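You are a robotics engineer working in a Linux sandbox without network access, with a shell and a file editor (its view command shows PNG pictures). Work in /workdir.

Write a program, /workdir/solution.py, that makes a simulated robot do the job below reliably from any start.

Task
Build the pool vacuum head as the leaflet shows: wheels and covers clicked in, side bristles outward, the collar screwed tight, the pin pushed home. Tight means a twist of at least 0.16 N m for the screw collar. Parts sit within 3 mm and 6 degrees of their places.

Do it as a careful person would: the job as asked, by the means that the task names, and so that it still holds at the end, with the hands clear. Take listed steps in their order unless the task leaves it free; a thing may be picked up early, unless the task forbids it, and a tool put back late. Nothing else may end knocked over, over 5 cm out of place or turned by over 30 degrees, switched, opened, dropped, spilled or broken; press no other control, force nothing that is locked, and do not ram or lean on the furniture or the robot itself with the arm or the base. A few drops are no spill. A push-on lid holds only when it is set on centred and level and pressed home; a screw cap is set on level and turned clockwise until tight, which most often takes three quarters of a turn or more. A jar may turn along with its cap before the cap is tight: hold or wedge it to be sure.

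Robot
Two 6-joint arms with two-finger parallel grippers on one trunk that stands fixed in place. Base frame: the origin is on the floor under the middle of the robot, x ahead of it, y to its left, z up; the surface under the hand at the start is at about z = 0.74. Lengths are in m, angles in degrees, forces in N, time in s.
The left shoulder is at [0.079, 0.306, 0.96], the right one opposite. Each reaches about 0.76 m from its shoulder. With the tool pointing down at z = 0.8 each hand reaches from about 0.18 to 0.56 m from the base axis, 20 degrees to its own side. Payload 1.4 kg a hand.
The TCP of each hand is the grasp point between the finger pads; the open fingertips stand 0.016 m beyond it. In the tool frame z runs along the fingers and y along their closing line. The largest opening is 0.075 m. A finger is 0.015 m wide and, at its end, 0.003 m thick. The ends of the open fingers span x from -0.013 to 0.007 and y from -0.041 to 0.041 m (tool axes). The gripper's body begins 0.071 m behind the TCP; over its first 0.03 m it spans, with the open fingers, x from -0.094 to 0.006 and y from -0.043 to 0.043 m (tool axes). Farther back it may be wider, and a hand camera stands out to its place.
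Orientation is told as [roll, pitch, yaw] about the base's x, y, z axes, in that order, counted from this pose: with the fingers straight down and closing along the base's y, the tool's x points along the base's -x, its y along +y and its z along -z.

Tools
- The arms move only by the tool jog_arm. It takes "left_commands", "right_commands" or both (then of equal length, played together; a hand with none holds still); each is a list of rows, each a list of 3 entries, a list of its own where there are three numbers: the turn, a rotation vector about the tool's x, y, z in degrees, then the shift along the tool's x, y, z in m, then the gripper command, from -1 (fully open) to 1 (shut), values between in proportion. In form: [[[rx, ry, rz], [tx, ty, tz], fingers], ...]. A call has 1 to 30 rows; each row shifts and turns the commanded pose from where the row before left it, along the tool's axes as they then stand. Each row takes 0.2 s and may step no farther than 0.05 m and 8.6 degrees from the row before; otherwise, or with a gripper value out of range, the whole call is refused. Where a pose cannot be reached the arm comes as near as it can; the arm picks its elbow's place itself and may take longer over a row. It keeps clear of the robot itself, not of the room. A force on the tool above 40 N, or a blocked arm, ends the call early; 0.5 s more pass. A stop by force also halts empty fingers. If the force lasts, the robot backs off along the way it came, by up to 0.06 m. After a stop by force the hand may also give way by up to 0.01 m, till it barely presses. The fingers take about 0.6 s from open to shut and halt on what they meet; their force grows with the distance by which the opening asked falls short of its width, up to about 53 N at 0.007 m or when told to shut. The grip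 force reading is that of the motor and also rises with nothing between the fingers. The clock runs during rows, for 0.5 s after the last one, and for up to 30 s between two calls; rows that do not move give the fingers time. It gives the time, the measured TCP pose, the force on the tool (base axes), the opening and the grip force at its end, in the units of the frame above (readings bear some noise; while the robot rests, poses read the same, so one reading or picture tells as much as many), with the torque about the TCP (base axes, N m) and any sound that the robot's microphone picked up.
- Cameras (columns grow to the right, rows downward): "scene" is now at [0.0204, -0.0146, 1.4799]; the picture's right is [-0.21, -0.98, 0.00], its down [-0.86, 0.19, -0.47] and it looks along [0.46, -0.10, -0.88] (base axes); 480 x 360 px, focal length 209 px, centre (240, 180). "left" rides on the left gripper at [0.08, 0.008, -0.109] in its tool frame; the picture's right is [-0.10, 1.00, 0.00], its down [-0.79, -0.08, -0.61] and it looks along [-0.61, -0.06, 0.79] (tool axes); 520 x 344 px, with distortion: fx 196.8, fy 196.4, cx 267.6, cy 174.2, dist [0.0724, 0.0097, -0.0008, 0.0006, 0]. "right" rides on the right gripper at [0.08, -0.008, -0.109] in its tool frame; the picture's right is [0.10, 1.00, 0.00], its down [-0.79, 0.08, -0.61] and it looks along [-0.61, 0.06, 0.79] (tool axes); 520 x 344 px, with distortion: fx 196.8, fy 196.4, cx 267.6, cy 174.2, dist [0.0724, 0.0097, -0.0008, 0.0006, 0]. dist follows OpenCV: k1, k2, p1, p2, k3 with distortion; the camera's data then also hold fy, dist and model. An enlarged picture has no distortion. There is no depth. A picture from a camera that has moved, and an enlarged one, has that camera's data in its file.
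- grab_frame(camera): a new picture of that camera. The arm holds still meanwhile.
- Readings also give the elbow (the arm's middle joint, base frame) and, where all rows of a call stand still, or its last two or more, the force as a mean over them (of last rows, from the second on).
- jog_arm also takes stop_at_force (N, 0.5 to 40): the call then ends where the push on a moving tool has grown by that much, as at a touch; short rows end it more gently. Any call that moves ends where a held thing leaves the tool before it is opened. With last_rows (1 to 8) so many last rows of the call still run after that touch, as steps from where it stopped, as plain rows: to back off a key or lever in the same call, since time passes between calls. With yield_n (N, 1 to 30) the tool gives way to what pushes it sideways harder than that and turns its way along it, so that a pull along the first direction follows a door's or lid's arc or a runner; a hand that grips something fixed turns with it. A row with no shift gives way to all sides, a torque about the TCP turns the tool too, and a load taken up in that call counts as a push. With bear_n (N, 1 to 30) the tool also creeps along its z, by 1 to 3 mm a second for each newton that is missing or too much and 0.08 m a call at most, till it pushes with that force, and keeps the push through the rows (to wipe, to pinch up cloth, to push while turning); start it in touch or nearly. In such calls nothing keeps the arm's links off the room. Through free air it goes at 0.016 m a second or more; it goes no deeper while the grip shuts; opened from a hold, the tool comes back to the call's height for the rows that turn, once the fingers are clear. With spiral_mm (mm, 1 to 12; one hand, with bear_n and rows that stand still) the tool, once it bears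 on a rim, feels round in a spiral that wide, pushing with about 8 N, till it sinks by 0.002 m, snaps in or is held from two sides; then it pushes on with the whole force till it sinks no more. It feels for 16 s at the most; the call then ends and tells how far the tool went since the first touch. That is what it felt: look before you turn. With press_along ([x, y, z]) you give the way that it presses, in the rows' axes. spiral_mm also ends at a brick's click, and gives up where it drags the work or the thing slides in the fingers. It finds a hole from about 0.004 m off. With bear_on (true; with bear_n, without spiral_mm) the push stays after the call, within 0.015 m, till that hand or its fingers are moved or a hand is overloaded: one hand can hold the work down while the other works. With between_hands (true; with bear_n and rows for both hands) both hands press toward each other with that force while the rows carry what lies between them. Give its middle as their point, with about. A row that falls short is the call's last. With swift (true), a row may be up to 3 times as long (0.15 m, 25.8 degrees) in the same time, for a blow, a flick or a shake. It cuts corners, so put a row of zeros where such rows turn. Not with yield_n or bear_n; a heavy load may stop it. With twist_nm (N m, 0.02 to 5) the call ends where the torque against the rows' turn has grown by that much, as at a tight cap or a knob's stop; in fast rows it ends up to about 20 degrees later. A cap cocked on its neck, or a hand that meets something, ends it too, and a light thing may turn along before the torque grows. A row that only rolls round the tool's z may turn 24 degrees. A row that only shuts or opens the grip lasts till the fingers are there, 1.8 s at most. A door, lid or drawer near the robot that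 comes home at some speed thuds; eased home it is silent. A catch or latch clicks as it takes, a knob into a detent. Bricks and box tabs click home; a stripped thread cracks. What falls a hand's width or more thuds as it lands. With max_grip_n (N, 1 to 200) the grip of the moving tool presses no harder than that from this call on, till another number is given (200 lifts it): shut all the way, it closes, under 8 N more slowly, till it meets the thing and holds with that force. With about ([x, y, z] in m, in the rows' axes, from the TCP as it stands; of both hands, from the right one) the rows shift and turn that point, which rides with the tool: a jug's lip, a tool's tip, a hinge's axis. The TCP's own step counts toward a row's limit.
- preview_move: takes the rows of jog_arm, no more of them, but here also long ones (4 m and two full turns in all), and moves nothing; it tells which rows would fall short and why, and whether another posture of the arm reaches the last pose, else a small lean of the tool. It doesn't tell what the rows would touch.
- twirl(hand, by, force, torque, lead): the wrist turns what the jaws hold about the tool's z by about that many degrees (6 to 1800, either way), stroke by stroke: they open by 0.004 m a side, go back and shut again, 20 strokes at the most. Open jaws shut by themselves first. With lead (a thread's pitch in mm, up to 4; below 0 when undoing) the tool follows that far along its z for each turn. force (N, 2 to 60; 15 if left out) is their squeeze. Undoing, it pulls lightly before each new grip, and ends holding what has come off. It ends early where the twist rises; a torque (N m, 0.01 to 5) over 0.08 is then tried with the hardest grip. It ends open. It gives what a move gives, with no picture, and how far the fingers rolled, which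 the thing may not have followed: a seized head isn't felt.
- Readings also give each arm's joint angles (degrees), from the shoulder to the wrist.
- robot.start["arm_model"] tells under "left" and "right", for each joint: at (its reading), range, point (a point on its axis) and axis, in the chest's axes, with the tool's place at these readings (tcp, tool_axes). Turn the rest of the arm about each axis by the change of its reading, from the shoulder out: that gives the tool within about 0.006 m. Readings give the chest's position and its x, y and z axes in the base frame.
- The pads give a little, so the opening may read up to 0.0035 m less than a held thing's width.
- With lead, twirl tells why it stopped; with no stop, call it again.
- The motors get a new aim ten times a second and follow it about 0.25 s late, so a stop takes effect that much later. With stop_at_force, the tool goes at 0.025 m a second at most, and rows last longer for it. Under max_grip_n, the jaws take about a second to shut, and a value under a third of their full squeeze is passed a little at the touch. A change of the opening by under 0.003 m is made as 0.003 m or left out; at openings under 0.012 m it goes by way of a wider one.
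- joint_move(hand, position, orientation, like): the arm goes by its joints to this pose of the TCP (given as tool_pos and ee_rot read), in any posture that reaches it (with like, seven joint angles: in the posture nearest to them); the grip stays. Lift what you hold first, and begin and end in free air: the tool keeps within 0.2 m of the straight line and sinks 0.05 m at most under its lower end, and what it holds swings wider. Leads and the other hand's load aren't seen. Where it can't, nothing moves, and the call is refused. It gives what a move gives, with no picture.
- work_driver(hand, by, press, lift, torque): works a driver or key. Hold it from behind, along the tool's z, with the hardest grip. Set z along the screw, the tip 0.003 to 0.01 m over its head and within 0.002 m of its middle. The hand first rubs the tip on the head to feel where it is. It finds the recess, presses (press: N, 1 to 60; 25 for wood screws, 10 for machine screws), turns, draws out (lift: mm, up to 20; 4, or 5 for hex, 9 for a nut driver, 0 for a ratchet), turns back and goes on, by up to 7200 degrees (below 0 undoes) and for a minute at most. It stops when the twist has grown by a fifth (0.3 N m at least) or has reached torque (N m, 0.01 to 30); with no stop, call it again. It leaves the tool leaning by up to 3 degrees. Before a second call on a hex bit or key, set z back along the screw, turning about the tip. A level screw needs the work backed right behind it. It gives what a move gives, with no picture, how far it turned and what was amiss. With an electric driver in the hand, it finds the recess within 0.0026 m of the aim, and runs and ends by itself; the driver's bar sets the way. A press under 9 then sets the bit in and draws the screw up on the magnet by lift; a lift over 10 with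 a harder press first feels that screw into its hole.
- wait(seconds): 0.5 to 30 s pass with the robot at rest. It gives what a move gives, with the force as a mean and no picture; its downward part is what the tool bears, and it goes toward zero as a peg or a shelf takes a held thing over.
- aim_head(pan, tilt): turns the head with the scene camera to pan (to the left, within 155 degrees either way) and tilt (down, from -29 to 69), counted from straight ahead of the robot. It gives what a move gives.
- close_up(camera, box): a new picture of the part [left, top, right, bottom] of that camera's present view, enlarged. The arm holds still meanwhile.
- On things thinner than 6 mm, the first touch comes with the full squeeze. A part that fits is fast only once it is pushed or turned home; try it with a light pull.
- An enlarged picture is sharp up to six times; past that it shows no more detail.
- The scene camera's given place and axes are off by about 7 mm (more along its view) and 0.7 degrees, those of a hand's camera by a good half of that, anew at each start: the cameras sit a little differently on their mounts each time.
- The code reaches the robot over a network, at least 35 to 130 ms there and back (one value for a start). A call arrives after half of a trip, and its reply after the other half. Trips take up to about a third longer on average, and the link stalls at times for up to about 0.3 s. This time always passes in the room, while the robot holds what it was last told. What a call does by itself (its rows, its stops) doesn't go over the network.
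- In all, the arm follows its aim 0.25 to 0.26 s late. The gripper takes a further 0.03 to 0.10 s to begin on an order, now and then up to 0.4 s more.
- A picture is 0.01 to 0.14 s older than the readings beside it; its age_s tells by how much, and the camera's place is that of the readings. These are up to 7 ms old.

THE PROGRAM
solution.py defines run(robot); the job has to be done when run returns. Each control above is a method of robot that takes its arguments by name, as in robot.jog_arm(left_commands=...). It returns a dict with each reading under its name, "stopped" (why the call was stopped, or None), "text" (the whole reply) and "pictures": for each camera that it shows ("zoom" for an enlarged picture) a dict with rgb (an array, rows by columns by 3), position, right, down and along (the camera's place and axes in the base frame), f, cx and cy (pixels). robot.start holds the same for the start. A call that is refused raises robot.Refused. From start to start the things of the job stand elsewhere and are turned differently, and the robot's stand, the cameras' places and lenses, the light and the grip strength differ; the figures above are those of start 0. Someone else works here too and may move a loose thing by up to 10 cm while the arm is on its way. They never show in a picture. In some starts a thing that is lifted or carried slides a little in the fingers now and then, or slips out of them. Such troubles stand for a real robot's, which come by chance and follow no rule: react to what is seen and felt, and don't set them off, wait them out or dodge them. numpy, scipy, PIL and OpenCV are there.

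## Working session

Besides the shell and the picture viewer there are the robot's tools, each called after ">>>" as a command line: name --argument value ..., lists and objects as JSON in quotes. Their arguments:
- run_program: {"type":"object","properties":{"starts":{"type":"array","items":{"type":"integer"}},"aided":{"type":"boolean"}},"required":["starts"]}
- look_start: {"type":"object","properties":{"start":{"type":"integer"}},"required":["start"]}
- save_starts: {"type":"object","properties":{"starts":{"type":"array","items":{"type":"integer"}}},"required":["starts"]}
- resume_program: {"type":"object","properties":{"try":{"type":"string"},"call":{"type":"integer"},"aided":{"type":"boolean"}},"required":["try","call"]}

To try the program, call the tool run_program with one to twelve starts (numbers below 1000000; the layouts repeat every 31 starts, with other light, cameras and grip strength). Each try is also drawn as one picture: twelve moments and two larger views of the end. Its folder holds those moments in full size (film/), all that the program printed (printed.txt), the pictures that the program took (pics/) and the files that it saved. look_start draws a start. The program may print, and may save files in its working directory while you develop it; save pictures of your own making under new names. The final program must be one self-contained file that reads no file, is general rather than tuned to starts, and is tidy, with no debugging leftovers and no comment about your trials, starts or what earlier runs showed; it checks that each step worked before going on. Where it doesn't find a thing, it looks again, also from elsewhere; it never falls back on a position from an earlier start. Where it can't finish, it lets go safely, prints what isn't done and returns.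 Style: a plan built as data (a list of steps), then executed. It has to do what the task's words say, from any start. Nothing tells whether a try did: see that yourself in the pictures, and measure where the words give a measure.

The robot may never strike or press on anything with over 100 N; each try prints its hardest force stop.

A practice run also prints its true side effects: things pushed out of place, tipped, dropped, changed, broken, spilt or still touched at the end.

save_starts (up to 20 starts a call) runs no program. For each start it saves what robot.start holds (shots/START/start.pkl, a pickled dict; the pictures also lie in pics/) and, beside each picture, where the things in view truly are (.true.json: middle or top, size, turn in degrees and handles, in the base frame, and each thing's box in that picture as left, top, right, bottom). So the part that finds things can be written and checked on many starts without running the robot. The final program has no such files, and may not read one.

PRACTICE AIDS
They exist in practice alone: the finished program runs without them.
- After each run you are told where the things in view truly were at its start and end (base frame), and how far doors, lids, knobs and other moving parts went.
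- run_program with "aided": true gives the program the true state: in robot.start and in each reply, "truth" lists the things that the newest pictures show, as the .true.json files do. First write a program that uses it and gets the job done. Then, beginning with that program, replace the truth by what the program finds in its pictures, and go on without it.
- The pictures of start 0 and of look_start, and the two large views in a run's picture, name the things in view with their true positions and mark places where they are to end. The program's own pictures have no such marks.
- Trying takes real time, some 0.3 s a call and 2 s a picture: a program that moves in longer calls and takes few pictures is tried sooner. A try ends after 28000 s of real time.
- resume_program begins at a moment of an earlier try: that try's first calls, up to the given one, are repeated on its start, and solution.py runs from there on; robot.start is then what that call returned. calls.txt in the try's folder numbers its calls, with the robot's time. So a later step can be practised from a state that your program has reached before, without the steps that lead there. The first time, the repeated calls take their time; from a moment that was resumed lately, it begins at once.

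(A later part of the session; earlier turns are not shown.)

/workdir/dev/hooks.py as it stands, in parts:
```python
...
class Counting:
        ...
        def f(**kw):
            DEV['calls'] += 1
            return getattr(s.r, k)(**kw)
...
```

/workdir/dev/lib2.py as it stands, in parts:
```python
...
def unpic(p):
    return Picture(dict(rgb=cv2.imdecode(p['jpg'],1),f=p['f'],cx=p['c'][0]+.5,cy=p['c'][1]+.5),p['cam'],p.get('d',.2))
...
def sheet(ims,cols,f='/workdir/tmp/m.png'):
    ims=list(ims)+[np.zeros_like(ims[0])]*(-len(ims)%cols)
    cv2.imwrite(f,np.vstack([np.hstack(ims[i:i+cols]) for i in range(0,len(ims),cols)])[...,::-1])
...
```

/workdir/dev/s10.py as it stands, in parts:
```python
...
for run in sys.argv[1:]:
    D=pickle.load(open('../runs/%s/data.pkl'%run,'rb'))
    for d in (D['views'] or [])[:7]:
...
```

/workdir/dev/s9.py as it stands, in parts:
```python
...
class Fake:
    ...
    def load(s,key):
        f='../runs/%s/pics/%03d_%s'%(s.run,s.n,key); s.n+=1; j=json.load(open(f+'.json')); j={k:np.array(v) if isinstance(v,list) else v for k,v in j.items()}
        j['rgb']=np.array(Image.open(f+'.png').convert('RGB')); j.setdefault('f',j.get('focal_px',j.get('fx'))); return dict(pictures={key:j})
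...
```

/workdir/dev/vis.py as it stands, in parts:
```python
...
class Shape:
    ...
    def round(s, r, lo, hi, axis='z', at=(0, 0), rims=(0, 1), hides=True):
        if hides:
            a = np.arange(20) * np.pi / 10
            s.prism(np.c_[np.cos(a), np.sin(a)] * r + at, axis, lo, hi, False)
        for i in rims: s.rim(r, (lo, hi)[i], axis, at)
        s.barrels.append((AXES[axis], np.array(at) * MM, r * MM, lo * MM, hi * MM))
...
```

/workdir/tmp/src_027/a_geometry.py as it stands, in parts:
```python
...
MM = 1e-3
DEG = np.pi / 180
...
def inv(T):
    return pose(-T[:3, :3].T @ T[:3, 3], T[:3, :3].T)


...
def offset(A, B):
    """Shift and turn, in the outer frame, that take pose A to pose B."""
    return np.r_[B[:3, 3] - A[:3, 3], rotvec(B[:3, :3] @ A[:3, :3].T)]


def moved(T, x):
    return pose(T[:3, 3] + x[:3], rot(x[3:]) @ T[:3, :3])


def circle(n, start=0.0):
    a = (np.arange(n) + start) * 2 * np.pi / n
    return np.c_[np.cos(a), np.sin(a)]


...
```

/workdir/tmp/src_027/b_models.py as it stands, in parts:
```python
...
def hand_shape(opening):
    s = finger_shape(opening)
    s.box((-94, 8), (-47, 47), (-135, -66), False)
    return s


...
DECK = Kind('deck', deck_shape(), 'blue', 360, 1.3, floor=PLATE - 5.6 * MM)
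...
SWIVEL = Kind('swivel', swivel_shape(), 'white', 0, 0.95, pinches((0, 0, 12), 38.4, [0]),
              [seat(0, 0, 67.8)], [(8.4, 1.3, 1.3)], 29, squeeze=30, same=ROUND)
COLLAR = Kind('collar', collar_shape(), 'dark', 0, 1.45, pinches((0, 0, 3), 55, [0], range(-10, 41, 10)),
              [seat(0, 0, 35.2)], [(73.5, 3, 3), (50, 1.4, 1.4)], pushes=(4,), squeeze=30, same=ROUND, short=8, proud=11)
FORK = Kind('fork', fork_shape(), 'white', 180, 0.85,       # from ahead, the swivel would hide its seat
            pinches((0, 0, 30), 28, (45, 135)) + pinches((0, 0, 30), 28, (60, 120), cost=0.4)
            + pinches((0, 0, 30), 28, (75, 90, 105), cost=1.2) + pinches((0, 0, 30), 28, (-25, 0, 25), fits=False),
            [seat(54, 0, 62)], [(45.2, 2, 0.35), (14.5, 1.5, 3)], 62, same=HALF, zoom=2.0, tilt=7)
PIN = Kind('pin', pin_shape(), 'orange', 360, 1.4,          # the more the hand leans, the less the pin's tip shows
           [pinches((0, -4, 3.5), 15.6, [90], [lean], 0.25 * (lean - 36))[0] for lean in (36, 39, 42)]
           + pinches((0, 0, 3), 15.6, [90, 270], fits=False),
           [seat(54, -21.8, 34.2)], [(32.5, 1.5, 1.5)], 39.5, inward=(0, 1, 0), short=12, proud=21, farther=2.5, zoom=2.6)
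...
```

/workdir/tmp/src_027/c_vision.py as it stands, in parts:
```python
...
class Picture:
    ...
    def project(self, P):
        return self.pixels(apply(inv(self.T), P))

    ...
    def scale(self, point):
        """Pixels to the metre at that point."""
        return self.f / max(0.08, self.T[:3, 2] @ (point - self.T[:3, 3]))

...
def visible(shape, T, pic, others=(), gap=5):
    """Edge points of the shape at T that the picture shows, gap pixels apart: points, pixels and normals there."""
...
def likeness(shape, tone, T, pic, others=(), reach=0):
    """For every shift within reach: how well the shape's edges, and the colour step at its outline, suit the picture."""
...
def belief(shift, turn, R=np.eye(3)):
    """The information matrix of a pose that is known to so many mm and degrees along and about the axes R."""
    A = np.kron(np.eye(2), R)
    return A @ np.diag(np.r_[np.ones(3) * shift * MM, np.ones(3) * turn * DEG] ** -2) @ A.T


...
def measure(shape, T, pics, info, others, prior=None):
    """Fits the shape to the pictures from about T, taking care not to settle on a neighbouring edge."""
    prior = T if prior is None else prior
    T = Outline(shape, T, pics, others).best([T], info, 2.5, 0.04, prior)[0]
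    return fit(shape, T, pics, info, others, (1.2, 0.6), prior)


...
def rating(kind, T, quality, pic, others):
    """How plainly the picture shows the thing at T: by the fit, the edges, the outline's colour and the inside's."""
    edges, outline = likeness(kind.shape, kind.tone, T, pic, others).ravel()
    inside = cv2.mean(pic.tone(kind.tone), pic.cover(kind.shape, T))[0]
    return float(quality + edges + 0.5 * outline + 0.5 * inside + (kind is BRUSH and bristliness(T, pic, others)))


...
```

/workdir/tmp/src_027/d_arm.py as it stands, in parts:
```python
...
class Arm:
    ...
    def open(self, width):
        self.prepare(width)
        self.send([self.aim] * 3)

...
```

```bash
cd /workdir && for r in runs/027_start* runs/024_start*; do echo == $r; awk '/STEP 20/,0' $r/log.txt | grep -B4 -A0 "light\|SEATED pin" | grep -v "fit\|trim\|^--" | cut -c6-130 | head -9; done
```

```text
== runs/027_start186
 2050 GATE 32.5 aim [0. 0.] passed
 2054 held 0.58 [ 0.8 -0.1 -1.1 -0.2  0.4 -0.3] w 15.7
 2054 standing 7.8 [ 0.9 -0.4] [-0.6 -0.3  0.1]
 2054 light 0 10.6
 2059 SEATED pin 0.48 0.53 [ 0.5 -5.6 -0.3  2.3 -1.2  0.9] [ 0.5 -3.3 -2.2] 
 2059 STATE 20
 2059 STEP 21 push the pin home real 4050 cpu 167
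 2067 SEATED pin 0.48 0.48 [ 0.8 -5.3 -0.  -1.6  1.8  1.5] [ 0.9 -5.8  0.9] 
 2079 poke [ 0.6 -2.3 -1.3]
== runs/027_start187
 2065 standing 22.1 [-0.1 -0.7] [-0.5  0.2 -0.4]
 2065 GATE 32.5 aim [0. 0.] passed
 2069 standing 7.7 [ 0.5 -0. ] [-0.2 -0.2 -0.1]
 2069 light 0 10.0
 2075 SEATED pin 0.46 0.48 [ 0.2 -8.8  0.1  3.   0.9 -0.3] [ 0.3 -4.3 -1.3] 
 2075 STATE 20
 2075 STEP 21 push the pin home real 4038 cpu 159
 2083 SEATED pin 0.52 0.57 [ 0.6 -5.1 -0.   3.3 -0.3  0.5] [ 0.5 -4.7 -1.2] 
 2095 poke [-5.  -2.2 -3.6]
== runs/027_start189
 2329 standing 19.5 [ 0.7 -0.4] [-1.6 -0.2 -0.1]
 2329 GATE 32.5 aim [-0.2  0.2] passed
 2333 standing 6.5 [0.5 0.1] [-0.3  0.1  0. ]
 2333 light 0 9.3
 2338 SEATED pin 0.55 0.57 [ 0.5 -3.1 -0.1  0.7  1.1 -0.4] [ 0.5 -2.2 -1. ] 
 2338 STATE 20
 2338 STEP 21 push the pin home real 4791 cpu 154
 2346 SEATED pin 0.48 0.55 [ 0.8 -2.7 -0.1 -1.   1.6 -0.3] [ 0.6 -1.  -3.6] 
 2361 poke [ 2.4 -2.5 -3.5]
== runs/027_start190
== runs/027_start191
== runs/027_start194
 2238 standing 17.3 [-0.2 -0. ] [ 0.  -0.  -0.4]
 2238 GATE 32.5 aim [0. 0.] passed
 2242 standing 6.7 [-0.5  0.8] [ 0.8  0.2 -0.1]
 2242 light 0 7.9
 2247 SEATED pin 0.55 0.56 [-0.4 -6.3 -0.   3.   1.6 -1.1] [-0.5 -5.1 -0.9] 
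 2247 STATE 20
 2247 STEP 21 push the pin home real 4364 cpu 184
 2254 SEATED pin 0.53 0.54 [-0.1 -6.2  0.1  3.1  1.4  0.3] [-0.1 -5.9 -0.9] 
 2266 poke [ 2.3 -2.7 -2.5]
== runs/027_start196
 2469 standing 19.1 [-0.2 -0.6] [-0.4  0.   0.1]
 2469 GATE 32.5 aim [0. 0.] passed
 2472 standing 5.8 [0.9 0.2] [-0.5 -0.4 -0.1]
 2472 light 0 8.6
 2478 SEATED pin 0.47 0.49 [ 1.1 -6.   0.1  2.5 -0.1  1. ] [ 1.2 -0.7 -1.2] 
 2478 STATE 20
 2478 STEP 21 push the pin home real 4784 cpu 240
 2486 SEATED pin 0.51 0.60 [ 1.1 -2.1 -0.1  0.3 -1.  -0.1] [ 1.2 -3.6  2.1] 
 2500 poke [ 2.2 -1.3 -0.6]
== runs/027_start198
 2532 standing 21.8 [ 0.2 -0.3] [-0.3  0.1 -0.4]
 2532 GATE 32.5 aim [0. 0.] passed
 2536 standing 12.4 [ 2.2 -2.1] [-0.9  0.1 -1.6]
 2536 light 0 9.7
 2538 deck 0.40 [ 0.7 -0.1 -0.  -0.  -0.   0.8]
 2538 standing 7.3 [ 3.6 -2.9] [-0.8 -0.2 -1.4]
 2538 light 4 9.6
 2544 deck 0.48 [-0.4 13.8  0.2  0.3 -0.7 -0. ]
 2544 SEATED pin 0.28 0.44 [  2.5 -32.7   8.5   3.7   1.6   6.3] [  2.5 -32.7   8.5] 
== runs/027_start200
 2423 standing 19.0 [ 0.2 -0.4] [-0.4  0.1  0.3]
 2423 GATE 32.5 aim [0.2 0.2] passed
 2427 standing 7.4 [0.7 0.6] [ 0.2 -0.4  0.1]
 2427 light 0 11.2
 2432 SEATED pin 0.43 0.47 [ 0.5 -6.4  0.  -0.6  1.  -0.6] [ 0.5 -5.7 -0.8] 
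 2432 STATE 20
 2432 STEP 21 push the pin home real 4997 cpu 181
 2440 SEATED pin 0.47 0.48 [ 0.3 -6.9 -0.   2.9  0.4  0.3] [ 0.4 -7.8  1.4] 
 2453 poke [-0.8 -2.4 -2.8]
== runs/027_start202
 2214 GATE 32.5 aim [0. 0.] passed
 2218 held 0.56 [-0.2  0.  -0.1  0.1 -1.5 -0.2] w 15.4
 2218 standing 11.8 [ 0.7 -0.5] [ 0.2  0.3 -0.5]
 2218 light 0 8.3
 2223 SEATED pin 0.53 0.54 [  0.5 -11.6   0.   -5.    1.1  -1.1] [ 0.5 -9.8 -1.2] 
 2223 STATE 20
 2223 STEP 21 push the pin home real 4482 cpu 183
 2230 SEATED pin 0.46 0.51 [  0.6 -11.3   0.    1.9   1.    0.3] [  0.7 -11.1   1.6] 
 2242 poke [ 1.1 -1.9 -1.8]
== runs/027_start204
 2089 standing 18.3 [-0.3 -0.8] [-0.4  0.2 -0. ]
 2089 GATE 32.5 aim [0. 0.] passed
 2092 standing 6.4 [-0.5  0.5] [ 0.1 -0.2  0.1]
 2092 light 0 9.9
 2097 SEATED pin 0.51 0.53 [-0.4 -4.8  0.1 -3.8  0.6 -0.9] [-0.3 -5.7  0.6] 
 2097 STATE 20
 2097 STEP 21 push the pin home real 4161 cpu 148
 2105 deck 0.50 [ 1.5 -3.3  0.9 -0.1 -0.8 -0.2]
 2105 SEATED pin 0.51 0.53 [ 0.4 -4.  -0.1  3.6 -0.2 -0.3] [ 0.3 -3.1 -1.8] 
== runs/027_start205
 2888 standing 23.8 [ 0.5 -0.6] [-1.7 -0.  -0.1]
 2888 GATE 32.5 aim [0. 0.] passed
 2892 standing 7.0 [-0.1  0.2] [-0.3  0.3 -0.1]
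 2892 light 0 9.5
 2898 SEATED pin 0.54 0.55 [-0.1 -5.5 -0.1 -4.4  1.4 -0.5] [-0.1 -5.7  0. ] 
 2898 STATE 20
 2898 STEP 21 push the pin home real 5401 cpu 279
 2906 SEATED pin 0.44 0.46 [ 0.2  3.5  0.   0.9 -2.8 -0.2] [ 0.4  4.1 -1. ] 
 2922 poke [ 4.8 -6.2  8.1]
== runs/024_start124
 1074 standing 20.6 [ 0. -1.] [-0.6 -0.1  0.1]
 1074 GATE 29 aim [-0.2  0. ] passed
 1078 standing 6.4 [-0.4 -0.7] [-1.  0.  0.]
 1078 light 0 12.1
 1099 standing 21.4 [-0.3 -0.2] [-0.4  0.  -0.3]
 1099 GATE 29 aim [0. 0.] passed
 1103 standing 6.8 [-0.3 -0.1] [-0.9 -0.1  0.3]
 1103 light 0 11.0
 1130 standing 20.1 [-0.5 -0.8] [-1.8 -0.3  0.1]
== runs/024_start127
 1342 standing 19.2 [ 0.2 -2.1] [-0.6 -0.  -1.1]
 1342 GATE 29 aim [-0.2  0. ] passed
 1346 standing 6.8 [-0.  -1.1] [ 0.1  0.4 -0.3]
 1346 light 0 8.7
 1396 standing 21.1 [ 0.4 -1.3] [-0.4  0.2 -0.2]
 1396 GATE 29 aim [0. 0.] passed
 1400 standing 7.4 [ 1.2 -0.5] [ 0.1  0.3 -0.6]
 1400 light 0 8.8
 1453 standing 18.3 [ 0.1 -0.8] [-1.6 -0.2 -0.6]
== runs/024_start128
 1092 standing 23.6 [ 1. -1.] [-1.5 -0.3 -0.3]
 1092 GATE 29 aim [0. 0.] passed
 1096 standing 8.3 [ 0.7 -0.5] [-0.   0.4 -0.2]
 1096 light 0 9.3
 1130 standing 21.5 [ 0.8 -1.5] [-0.5 -0.3 -0.1]
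 1130 GATE 29 aim [-0.2  0.2] passed
 1134 standing 9.9 [ 0.2 -0.4] [ 0.4  0.6 -0.2]
 1134 light 0 9.3
 1202 standing 18.2 [ 0.  -1.5] [-2.4  0.2 -0.2]
== runs/024_start129
 1071 standing 19.8 [ 0.  -1.2] [-0.9 -0.3 -0.2]
 1071 GATE 29 aim [0. 0.] passed
 1075 standing 8.1 [ 0.7 -0.1] [-0.2  0.2  0. ]
 1075 light 0 9.9
 1107 standing 21.5 [ 0.7 -0.6] [-0.6 -0.6 -0.3]
 1107 GATE 29 aim [0. 0.] passed
 1111 standing 7.5 [-0.1  0.2] [ 0.3  0.1 -0.2]
 1111 light 0 9.7
 1148 standing 19.0 [ 0.6 -1.4] [-0.1 -0.6  0.5]
== runs/024_start131
  834 standing 22.8 [-0.3 -1.1] [-1.3 -0.2 -0.1]
  834 GATE 29 aim [0. 0.] passed
  838 standing 7.8 [-0.  -0.4] [-0.1 -0.1 -0.2]
  838 light 0 9.6
  894 standing 21.4 [-0.  -1.4] [-0.6  0.2 -0.5]
  894 GATE 29 aim [0. 0.] passed
  898 standing 5.7 [ 0.2 -0.9] [-0.   0.1 -0.1]
  898 light 0 9.5
  961 standing 20.5 [ 0.4 -0.9] [-0.7 -0.3 -0.3]
== runs/024_start134
 1050 standing 20.6 [ 0.3 -0.3] [-0.2 -0.2  0.1]
 1050 GATE 29 aim [0. 0.] passed
 1054 standing 6.4 [0.8 0. ] [-0.4 -0.3  0. ]
 1054 light 0 9.3
 1097 standing 20.5 [ 0.1 -0.7] [-0.2 -0.4 -0. ]
 1097 GATE 29 aim [-0.2  0. ] passed
 1101 standing 7.1 [-0.1 -0.5] [-0.4 -0.  -0.3]
 1101 light 0 9.0
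 1163 standing 21.7 [ 1.1 -0.2] [-0.3 -0.5 -0.2]
== runs/024_start136
 1017 standing 19.1 [ 0.6 -0.4] [-1.4 -0.2  0.8]
 1017 GATE 29 aim [0. 0.] passed
 1021 standing 8.4 [ 0.8 -0. ] [-0.4  0.4 -0.4]
 1021 light 0 9.3
 1062 standing 18.9 [ 0.2 -0.5] [-0.   0.1  0. ]
 1062 GATE 29 aim [0.  0.2] passed
 1066 standing 8.3 [ 0.  -0.3] [ 0.3  0.2 -0.4]
 1066 light 0 9.6
 1135 standing 23.9 [ 1.  -0.2] [-1.3 -0.  -0.7]
== runs/024_start141
  996 GATE 29 aim [-0.2  0. ] passed
 1000 held 0.53 [ 0.  -0.  -0.4 -0.1 -1.1 -0.4] w 15.8
 1000 standing 13.5 [-0.1  0.1] [ 0.6 -0.1 -0. ]
 1000 light 0 10.0
 1002 deck 0.45 [ 0.9  4.8 -0.2  0.1 -0.   0.6]
 1002 held 0.51 [-0.  -0.   0.3 -0.1 -1.3  0.3] w 15.8
 1002 standing 13.9 [0.5 1.8] [ 0.6  0.9 -1.6]
 1002 light 4 10.8
 1005 deck 0.38 [ 3.3 11.9 -0.1  0.  -0.   1.1]
```

```bash
cd /workdir && for r in runs/024_start* runs/026_start*; do echo == $r; grep "SEATED pin\|poke press\|squeeze [0-9]" $r/log.txt | sed 's/SEATED pin//' | cut -c6-75 | tr '\n' '|' | sed 's/  */ /g' | fold -w 220; echo; done
```

```text
== runs/024_start124
 1139 0.50 0.53 [ 0.3 -2.7 -0.1 1.6 1.6 0.5] [ 0.3 -2. -1. ] | 1147 0.54 0.59 [ 0.3 -2.1 0. 0.9 0.3 -0.1] [ 0.6 -2.8 1.3] | 1174 squeeze 10 w 54.1 6.1| 1175 squeeze 25 w 53.8 25.8| 1191 0.57 0.64 [ 0.2 -1.1 0. 1.1 -0.2 0
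.8] [ 0.4 -1.1 -0.1] |
== runs/024_start127
 1463 0.52 0.54 [-0. -5.6 -0.1 -2.8 1.4 -0.1] [-0.1 -6.5 0.5] | 1471 0.52 0.58 [ 0. -5.3 0. 0.1 0.1 0. ] [ 0.1 -3.6 -2. ] | 1487 poke press [ 0.4 -0.4 -1.8]| 1497 0.57 0.56 [ 0.1 -0.6 -0. -0.3 1.3 0.8] [ 0.2 -0.8 -0.5] |
== runs/024_start128
 1211 0.47 0.53 [ 0.1 -6.7 -0. 0.8 1.4 0.4] [-0. -7. -0.3] | 1218 0.57 0.60 [ 0.3 -7.3 -0. 0.5 0.1 0.5] [ 0.3 -5.6 -1.4] | 1235 poke press [-3. 0.2 -1.4]| 1245 0.56 0.61 [ 0.3 -1.2 0. 1.2 0.5 -0.3] [ 0.4 -0.4 -1. ] |
== runs/024_start129
 1157 0.54 0.60 [ 0.3 -8.4 -0.1 1.8 0.2 0.7] [ 0.3 -8.6 -1.6] | 1164 0.57 0.64 [ 0.2 -8.7 -0. 1.7 0.1 0.8] [ 0.3 -7.3 -1.5] | 1180 poke press [ 1. -1.1 -1.3]| 1190 0.30 0.45 [ 0.6 -1. -1.3 3.7 -0.4 -8.1] [ 0.6 -1. -1.3] 
|
== runs/024_start131
 970 0.51 0.49 [ 0.5 -10.1 0. -1.1 3. 0. ] [ 0.5 -9.3 0.5| 978 0.53 0.62 [ 0.5 -5.8 0. 0.4 -0.2 0.3] [ 0.7 -3.7 -1.9] | 1002 squeeze 10 w 54.0 14.3| 1004 squeeze 25 w 53.8 21.5| 1021 0.53 0.57 [ 0.2 -1.4 -0. 2.1 0.9 -0.9
] [ 0.2 -0.4 -1.6] | 1038 poke press [ 0. -0.9 -1.9]| 1048 0.55 0.65 [ 0.1 -1.4 -0. 1.9 0.8 -0.2] [ 0.2 -0.4 -1.3] | 1080 squeeze 10 w 54.0 12.2| 1081 squeeze 25 w 53.8 20.7| 1098 0.58 0.64 [ 0.3 -1.4 -0. 1.6 0. -0.5] [ 
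0.4 -0.8 -0.9] | 1112 poke press [ 1.3 -0.7 -3. ]| 1122 0.51 0.62 [ 0.2 -0.8 -0. 0.2 0.7 0.6] [ 0.3 -0.5 -1. ] |
== runs/024_start134
 1172 0.54 0.60 [ 0.7 -7.6 -0. 1.1 0.4 0.9] [ 0.7 -5.7 -1.9] | 1180 0.58 0.69 [ 0.5 -7.2 -0.1 2. 2. 1. ] [ 0.7 -5.9 -1.9] | 1195 poke press [ 0.4 -1.3 -0.5]| 1205 0.60 0.70 [ 0.3 -0.3 -0. -0.9 2.4 1. ] [ 0.5 -0.7 0.6] |
== runs/024_start136
 1144 0.58 0.60 [ 0.1 -5.6 -0.1 1.7 1.3 -1.1] [ 0.1 -5.2 -0.9] | 1152 0.63 0.68 [-0. -5.4 -0. 2.3 -0.6 0.8] [-0. -4.9 -0.5] | 1166 poke press [-1.2 1.2 0.9]| 1175 0.31 0.49 [ 1.3 -1.4 -0. 4.3 4.2 -3.9] [ 1.3 -1.4 -0. ] |
 1189 poke press [ 0.2 -0.5 0.4]| 1199 0.27 0.46 [ 2.6 -1.7 0.7 3.3 1.2 -4.5] [ 2.6 -1.7 0.7] | 1228 squeeze 10 w 54.2 8.7| 1230 squeeze 25 w 54.0 21.3| 1245 0.32 0.48 [ 2.3 -1.9 0.5 3.7 1.6 -6.9] [ 2.3 -1.9 0.5] | 1259 
poke press [-0.4 -0.7 -2.1]| 1268 0.27 0.43 [ 2.2 -1.5 -0.1 4.2 1.7 -6.8] [ 2.2 -1.5 -0.1] | 1282 poke press [-3.1 -0.9 -1.7]| 1292 0.26 0.43 [ 2.3 -1.4 -0.2 4.1 0.6 -6.2] [ 2.3 -1.4 -0.2] | 1318 squeeze 10 w 54.0 12.3| 
1320 squeeze 25 w 53.8 22.0| 1335 0.30 0.48 [ 1.5 -2. 0.9 4.2 5.9 -6.5] [ 1.5 -2. 0.9] | 1349 poke press [ 0.3 0.1 -1.3]| 1363 0.30 0.49 [ 1.6 -1.8 0.7 4.2 2.3 -4.4] [ 1.6 -1.8 0.7] | 1376 poke press [ 1.3 -0.4 0.7]| 138
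6 0.26 0.42 [ 2.5 -1.6 0.1 4.4 2.2 -6.1] [ 2.5 -1.6 0.1] | 1399 poke press [-0.4 -1.1 -0.9]| 1409 0.33 0.50 [ 2.3 -2.2 1.3 4. 2.1 -7.1] [ 2.3 -2.2 1.3] | 1436 squeeze 10 w 54.0 13.0| 1437 squeeze 25 w 53.8 21.5| 1453 0.2
7 0.46 [ 1.7 -1. -1.1 4. 1.9 -2.8] [ 1.7 -1. -1.1] |
== runs/024_start141
 1096 0.53 0.55 [ -0.2 -13.1 0. 3.2 0.3 -0.4] [ -0.2 -14.8 | 1105 0.49 0.63 [-0.9 -9.1 -0.3 5.3 0.6 -1.2] [-0.9 -9.1 -0.3] | 1121 poke press [ 0.8 -1.5 -1.7]| 1131 0.27 0.44 [ 2.3 -2.3 1.7 -0.6 1.7 -2.1] [ 2.3 -2.3 1.7] 
| 1145 poke press [-1.5 -1.1 -3.4]| 1155 0.19 0.49 [ 2.1 -2.6 1.1 4.1 2.3 -4.1] [ 2.1 -2.6 1.1] | 1184 squeeze 10 w 54.1 12.1| 1186 squeeze 25 w 53.8 27.1| 1203 0.23 0.39 [ 2.2 -2.4 1. 4. 0.7 -4.9] [ 2.2 -2.4 1. ] | 1217
 poke press [-1.8 -1.1 -4.1]| 1227 0.19 0.46 [ 1.7 -2.6 1.4 3.6 2.8 -6.3] [ 1.7 -2.6 1.4] | 1244 poke press [-2.9 -0.9 -3.4]| 1254 0.17 0.43 [ 1.9 -2.4 0.4 4.3 1.8 -4. ] [ 1.9 -2.4 0.4] | 1285 squeeze 10 w 54.1 12.4| 128
6 squeeze 25 w 53.8 26.2| 1304 0.23 0.39 [ 1.4 -1.5 -1.1 3.3 2. -3.5] [ 1.4 -1.5 -1.1] | 1318 poke press [-1.2 -1.4 -3.2]| 1332 0.21 0.41 [ 2.1 -2.4 1.2 3.9 0.2 -6.3] [ 2.1 -2.4 1.2] | 1346 poke press [-1. -2.2 -2.6]| 13
56 0.24 0.34 [-0. -0.9 0. -0. -1.3 -1.4] [-0.1 -2. 0.8] |
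== runs/026_start156

== runs/026_start157
 1786 0.50 0.52 [ 0.1 -6.8 -0.3 -3.5 0.6 -0.4] [ 0.1 -6.2 -0.8] | 1795 0.50 0.54 [ 0.2 -6.1 -0. 3.8 -0.2 0.8] [ 0.2 -6.2 0.1] | 1810 poke press [-1.5 -1.7 -3.3]| 1820 0.33 0.35 [ 0.8 -0.7 0. -0.7 -1.2 1. ] [ 0.9 -1.4 1.2
] |
== runs/026_start159

== runs/026_start161

== runs/026_start163

== runs/026_start166
 2726 0.62 0.62 [-0.2 -1.2 -0.3 -3.3 -0.1 -0. ] [-0.3 -0.9 -0.5] | 2736 0.57 0.58 [-0.1 -1.1 0.2 4.4 -0.4 0.1] [-0. -1.9 1.1] | 2750 poke press [-0.7 1.7 -2.1]| 2760 0.55 0.58 [ 0. -1. 0.2 4.3 -0.5 0.4] [ 0.1 -2.1 1.5] |
== runs/026_start168

== runs/026_start170
```

```bash
cd /workdir/dev && cat > /tmp/pv.py <<'E'
from lib2 import *
ims=[]
for run,k in (('027_start202',-1),('027_start194',-1),('024_start136',-1),('024_start141',-2),('024_start129',-1),('027_start187',-1),('027_start186',-1),('027_start205',-1),('027_start204',-1)):
    D=pickle.load(open('../runs/%s/data.pkl'%run,'rb')); F=[f for f in D['fits'] if f['stage']=='seated' and f['name']=='pin']; f=F[k]
    p=unpic(f); u=p.project(f['extra'][:3,3]); s=2.2
    im=cv2.warpAffine(p.rgb,np.float32([[s,0,200-s*u[0]],[0,s,150-s*u[1]]]),(400,300),flags=cv2.INTER_CUBIC)
    for P in visible(PIN.shape,f['T'],p,[],4)[1]: cv2.circle(im,tuple(np.round(((P-u)*s+[200,150])*16).astype(int)),10,(0,0,255),-1,cv2.LINE_AA,4)
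    cv2.putText(im,run,(3,14),0,.5,(0,255,0),1); ims.append(im)
sheet(ims,3)
E
PYTHONPATH=.:$PYTHONPATH python /tmp/pv.py
```

```text
(no output)
```

View /workdir/tmp/m.png

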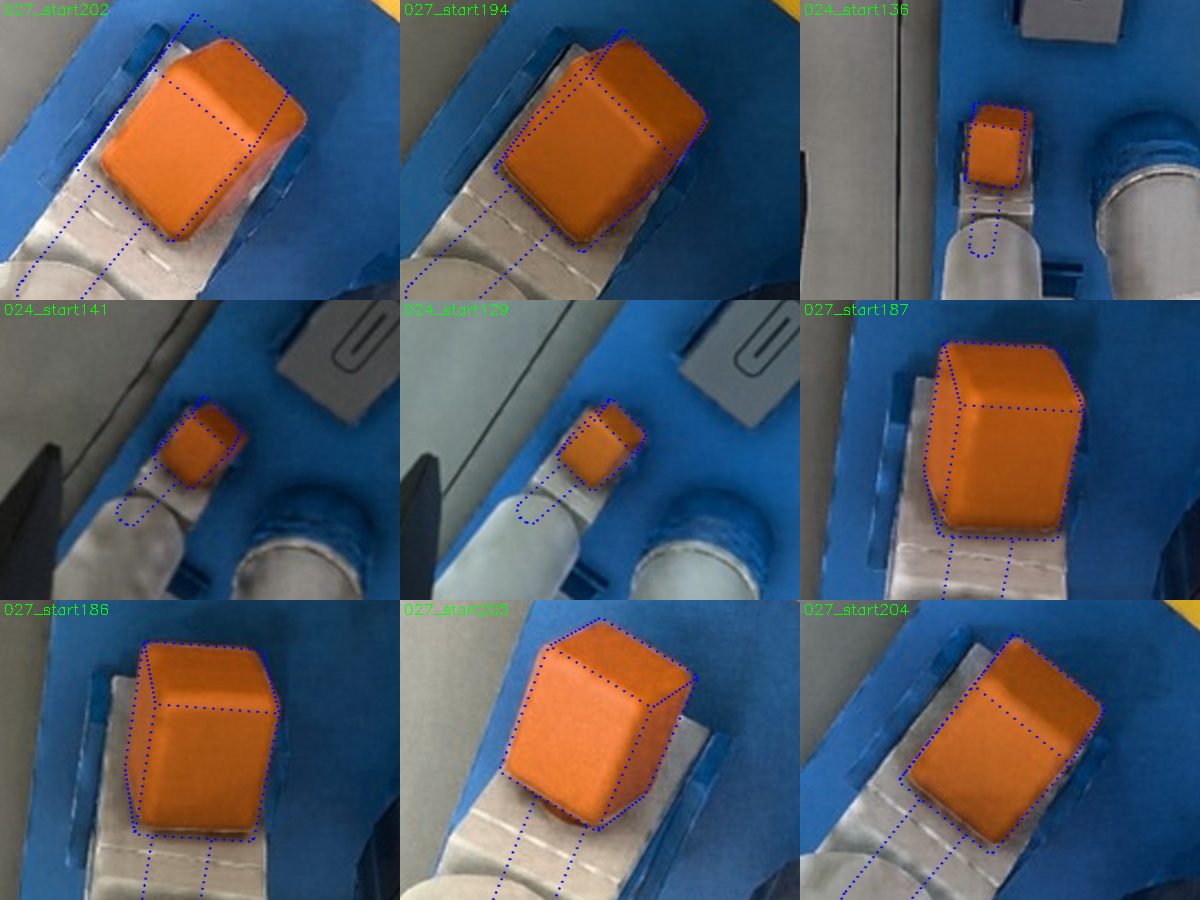

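```bash
cd /workdir/dev && cat > /tmp/pv2.py <<'E'
from lib2 import *
ims=[]; out=[]
def sight(kind,T,pic,others,deck):
    inward=np.array(kind.inward); R=deck[:3,:3]
    info=belief(0.4+3*abs(inward),3+9*abs(inward),R)
    starts=[moved(T,np.r_[-R@inward*d*MM,R@inward*a*DEG]) for d in np.arange(0,kind.proud,4) for a in (0,-15,15,-30,30,45)]
    starts.sort(key=lambda S:-likeness(kind.shape,kind.tone,S,pic,others,3).sum(0).max())
    F=[measure(kind.shape,S,[pic],info,others) for S in starts[:6]]
    guided=max(F,key=lambda f:rating(kind,*f,pic,others))
    free=measure(kind.shape,guided[0],[pic],belief(6,6),others)
    return guided,free
for run in sorted(glob.glob('../runs/02[67]_start*'))+sorted(glob.glob('../runs/024_start*')):
    D=pickle.load(open(run+'/data.pkl','rb')); F=[f for f in D['fits'] if f['stage']=='seated' and f['name']=='pin']
    for f in F[:5]:
        p=unpic(f); deck=f['deck']; others=[(hand_shape(f['w']),f['tool']),(DECK.shape,deck),(FORK.shape,deck@FORK.seats[0]),(SWIVEL.shape,deck@SWIVEL.seats[0]),(COLLAR.shape,deck@COLLAR.seats[0])]
        t=time.time(); g,fr=sight(PIN,f['extra'],p,others,deck)
        o=lambda T: offset(inv(deck)@f['extra'],inv(deck)@T)/U
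        print(run[8:],f['n'],'old',o(f['T'])[[1,4]].round(1),'%.2f'%f['q'],'new',o(g[0]).round(1),'%.2f %.2f r %.2f'%(g[1],fr[1],rating(PIN,*g,p,others)),'%.1fs'%(time.time()-t))
        if run[8:11]!='024':
            u=p.project(f['extra'][:3,3]); s=4.5/(p.scale(f['extra'][:3,3])*MM)
            im=cv2.warpAffine(p.rgb,np.float32([[s,0,100-s*u[0]],[0,s,100-s*u[1]]]),(200,200),flags=cv2.INTER_CUBIC)
            for P in visible(PIN.shape,g[0],p,others,4)[1]: cv2.circle(im,tuple(np.round(((P-u)*s+[100,100])*16).astype(int)),8,(0,0,255),-1,cv2.LINE_AA,4)
            cv2.putText(im,run[17:]+' %d'%f['n'],(3,14),0,.5,(0,255,0),1); ims.append(im)
sheet(ims,7)
E
PYTHONPATH=.:$PYTHONPATH python /tmp/pv2.py
```

```text
026_start157 320 old [-6.8  0.6] 0.50 new [ 0.1 -6.8 -0.4 -3.4  0.8 -0.4] 0.47 0.50 r 1.86 1.9s
026_start157 322 old [-6.1 -0.2] 0.50 new [ 0.2 -6.2 -0.   5.1 -0.1  0.9] 0.51 0.52 r 1.85 0.6s
026_start157 327 old [-0.7 -1.2] 0.33 new [ -0.4  -0.8   0.   -1.7 -12.    0.8] 0.50 0.47 r 1.74 0.6s
026_start166 279 old [-1.2 -0.1] 0.62 new [-0.2 -1.3 -0.3 -3.4 -0.2  0. ] 0.60 0.62 r 1.94 1.0s
026_start166 281 old [-1.1 -0.4] 0.57 new [-0.1  0.2  0.2  1.8 -0.3 -0.2] 0.60 0.52 r 2.09 0.7s
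026_start166 286 old [-1.  -0.5] 0.55 new [-0.   0.4  0.2  0.3 -0.6  0.2] 0.54 0.57 r 2.04 0.7s
027_start186 391 old [-5.6 -1.2] 0.48 new [ 0.5 -5.6 -0.3  2.2 -1.2  1. ] 0.49 0.53 r 1.86 0.9s
027_start186 393 old [-5.3  1.8] 0.48 new [ 0.8 -5.7 -0.   3.2  1.7  1.8] 0.47 0.52 r 1.86 0.6s
027_start186 398 old [-1.2 -6.8] 0.45 new [ 0.4 -1.2  0.  -1.2 -7.4  1. ] 0.45 0.47 r 1.70 0.7s
027_start187 393 old [-8.8  0.9] 0.46 new [ 0.2 -5.9 -0.1 -1.6  0.8 -0.7] 0.44 0.47 r 1.79 1.0s
027_start187 395 old [-5.1 -0.3] 0.52 new [ 0.3 -5.3 -0.1  5.6  2.3  0.9] 0.50 0.59 r 1.89 0.8s
027_start187 400 old [ -2.4 -10. ] 0.41 new [ -0.2  -2.4   0.1  -1.4 -10.9   0.9] 0.40 0.41 r 1.66 0.7s
027_start187 405 old [-1.3 -9.6] 0.40 new [  0.2  -1.4   0.    0.2 -10.7   1.2] 0.43 0.42 r 1.65 0.7s
027_start189 454 old [-3.1  1.1] 0.55 new [ 0.5 -3.5 -0.2 -3.3  1.5 -0.5] 0.54 0.56 r 1.89 1.1s
027_start189 456 old [-2.7  1.6] 0.48 new [ 0.6 -2.8 -0.  -1.2  0.9  0.7] 0.47 0.56 r 1.78 0.8s
027_start189 461 old [-1.1  1.5] 0.54 new [ 0.7 -1.1 -0.  -0.8  1.4  0.7] 0.51 0.56 r 1.85 0.8s
027_start194 451 old [-6.3  1.6] 0.55 new [-0.4 -6.9 -0.2 -4.3  2.  -0.8] 0.53 0.54 r 2.01 0.9s
027_start194 453 old [-6.2  1.4] 0.53 new [-0.1 -6.2  0.   2.6  1.3  0.6] 0.50 0.55 r 1.86 0.6s
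027_start194 458 old [-1.3  0.1] 0.32 new [ 0.2 -1.  -0.  -1.  13.3 -0.7] 0.49 0.53 r 1.69 0.6s
027_start196 440 old [-6.  -0.1] 0.47 new [ 1.  -2.5  0.   0.8  0.   0.9] 0.41 0.50 r 1.63 1.0s
027_start196 442 old [-2.1 -1. ] 0.51 new [ 1.1 -2.2 -0.1  1.4 -1.2 -0.2] 0.49 0.60 r 1.87 0.6s
027_start196 447 old [-2.4  0.2] 0.49 new [ 0.6 -2.4 -0.1  1.2  0.4  1.3] 0.51 0.62 r 1.85 0.6s
027_start196 452 old [-1.5  0.1] 0.51 new [ 0.6 -1.  -0.1 -2.2 -0.1  1.4] 0.56 0.64 r 1.95 0.6s
027_start198 457 old [-32.7   1.6] 0.44 new [ 1.  -0.  -0.   0.6 33.  -0.6] 0.19 0.17 r 0.41 0.7s
027_start200 503 old [-6.4  1. ] 0.43 new [ 0.5 -6.3 -0.1 -0.5  1.1 -0.7] 0.41 0.45 r 1.76 0.8s
027_start200 505 old [-6.9  0.4] 0.47 new [ 0.2 -6.9 -0.   2.6  0.   0.8] 0.46 0.49 r 1.87 0.6s
027_start200 510 old [-1.1 -2.3] 0.51 new [ 0.  -1.1  0.   2.3  0.4  1.5] 0.45 0.49 r 1.78 0.6s
027_start202 412 old [-11.6   1.1] 0.53 new [  0.5 -11.4  -0.1  -4.8   1.2  -1.1] 0.52 0.54 r 1.92 1.0s
027_start202 414 old [-11.3   1. ] 0.46 new [ 0.4 -9.7 -0.  -0.7  0.7  0. ] 0.44 0.48 r 1.75 0.8s
027_start202 419 old [-1.7  1. ] 0.47 new [ 0.3 -0.9 -0.  -1.  14.2  0.3] 0.52 0.54 r 1.67 0.8s
027_start204 425 old [-4.8  0.6] 0.51 new [-0.4 -4.5 -0.1 -3.1  0.6 -1. ] 0.49 0.51 r 1.88 1.3s
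027_start204 427 old [-4.  -0.2] 0.51 new [ 0.1 -4.1 -0.1  4.7  1.1  0.5] 0.50 0.56 r 1.87 0.6s
027_start204 432 old [-0.9  0.9] 0.57 new [ 0.2 -1.  -0.  -2.2  0.8 -0.6] 0.51 0.51 r 1.92 0.7s
027_start205 447 old [-5.5  1.4] 0.54 new [-0.1 -5.6 -0.  -4.2  1.5 -0.4] 0.52 0.55 r 1.95 1.0s
027_start205 449 old [ 3.5 -2.8] 0.44 new [ 0.1 -4.6 -0.1  4.1 -2.5 -1. ] 0.51 0.53 r 1.88 0.6s
027_start205 454 old [-1.1 10.4] 0.42 new [ 0.4 -3.6  0.1  2.  22.8  1.3] 0.25 0.51 r 1.21 0.6s
024_start124 265 old [-2.7  1.6] 0.50 new [ 0.3 -2.9 -0.1  0.3  2.4  0.4] 0.50 0.52 r 1.80 0.5s
024_start124 267 old [-2.1  0.3] 0.54 new [-0.  -1.8  0.  -0.3  3.9  1.8] 0.53 0.53 r 1.78 0.4s
024_start124 269 old [-1.1 -0.2] 0.57 new [ 0.2 -0.8 -0.   0.2 -1.1  0.8] 0.57 0.59 r 1.91 0.5s
024_start127 286 old [-5.6  1.4] 0.52 new [-0.2 -5.4 -0.1 -2.4  3.1  0.1] 0.51 0.56 r 1.90 0.7s
024_start127 288 old [-5.3  0.1] 0.52 new [ 0.2 -4.8 -0.   0.8 -1.9 -0.7] 0.53 0.58 r 1.89 0.5s
024_start127 293 old [-0.6  1.3] 0.57 new [-0.  -0.6  0.  -0.2  2.9  1.1] 0.51 0.49 r 1.82 0.4s
024_start128 277 old [-6.7  1.4] 0.47 new [  0.4 -11.    0.    0.   -0.3  -0.1] 0.46 0.49 r 1.79 0.5s
024_start128 279 old [-7.3  0.1] 0.57 new [-0.1 -6.8 -0.   1.7  4.4  1.5] 0.53 0.58 r 1.95 0.4s
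024_start128 284 old [-1.2  0.5] 0.56 new [ 0.2 -0.7 -0.   0.6 -0.5 -0.2] 0.52 0.61 r 1.87 0.4s
024_start129 272 old [-8.4  0.2] 0.54 new [ 0.2 -8.5 -0.1  1.  -0.2  1. ] 0.52 0.61 r 1.93 0.6s
024_start129 274 old [-8.7  0.1] 0.57 new [ 0.3 -8.7 -0.   1.7  0.8 -0.3] 0.53 0.57 r 1.86 0.5s
024_start129 279 old [-1.  -0.4] 0.45 new [ 0.2 -1.7  0.   1.6 10.2 -1.5] 0.38 0.53 r 1.59 0.4s
024_start131 263 old [-10.1   3. ] 0.51 new [ 0.3 -5.7 -0.  -1.4  4.5  0.9] 0.43 0.48 r 1.70 0.5s
024_start131 265 old [-5.8 -0.2] 0.53 new [ 0.5 -5.1 -0.   2.1 -2.4  1.2] 0.46 0.57 r 1.75 0.4s
024_start131 267 old [-1.4  0.9] 0.53 new [ 0.1 -1.5  0.   2.2  0.1 -0.6] 0.46 0.52 r 1.74 0.4s
024_start131 272 old [-1.4  0.8] 0.55 new [-0.1 -1.7  0.   1.6  2.9  1.4] 0.53 0.59 r 1.79 0.4s
024_start131 274 old [-1.4  0. ] 0.58 new [-0.  -1.5 -0.   1.7  4.7  0.9] 0.49 0.54 r 1.80 0.4s
024_start134 266 old [-7.6  0.4] 0.54 new [  0.7 -10.9   0.    2.    0.1   1.2] 0.50 0.54 r 1.86 0.6s
024_start134 268 old [-7.2  2. ] 0.58 new [ 0.4 -7.4 -0.   1.2  4.2  1.1] 0.54 0.64 r 1.92 0.4s
024_start134 273 old [-0.3  2.4] 0.60 new [ 0.3 -0.3 -0.  -0.9  3.8  0.8] 0.60 0.64 r 1.99 0.4s
024_start136 281 old [-5.6  1.3] 0.58 new [ 0.1 -5.9  0.   1.1  1.8 -1.3] 0.56 0.57 r 1.98 0.5s
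024_start136 283 old [-5.4 -0.6] 0.63 new [ 0.  -5.4 -0.   2.2 -0.9  1. ] 0.61 0.64 r 2.00 0.4s
024_start136 288 old [-1.4  4.2] 0.49 new [ 0.1 -0.8  0.  -0.2 14.7 -0.3] 0.51 0.56 r 1.73 0.4s
024_start136 293 old [-1.7  1.2] 0.46 new [-0.  -0.5  0.  -0.6 15.5  0.3] 0.50 0.51 r 1.72 0.5s
024_start136 295 old [-1.9  1.6] 0.48 new [-0.  -1.4  0.   2.3 18.2 -0.1] 0.49 0.55 r 1.70 0.4s
024_start141 263 old [-13.1   0.3] 0.53 new [ -0.2 -12.9  -0.    3.6   0.6  -0.4] 0.55 0.55 r 1.85 0.6s
024_start141 265 old [-9.1  0.6] 0.63 new [-0.4 -9.7  0.   1.8  0.6 -1.7] 0.48 0.58 r 1.75 0.5s
024_start141 270 old [-2.3  1.7] 0.44 new [ 0.3 -1.2 -0.   0.2 15.5 -0.1] 0.45 0.55 r 1.60 0.4s
024_start141 275 old [-2.6  2.3] 0.49 new [ 0.1 -1.5  0.   0.6 16.  -0.5] 0.39 0.46 r 1.53 0.5s
024_start141 277 old [-2.4  0.7] 0.39 new [-0.1 -1.7  0.   1.6 13.2 -0.4] 0.44 0.46 r 1.60 0.4s
```

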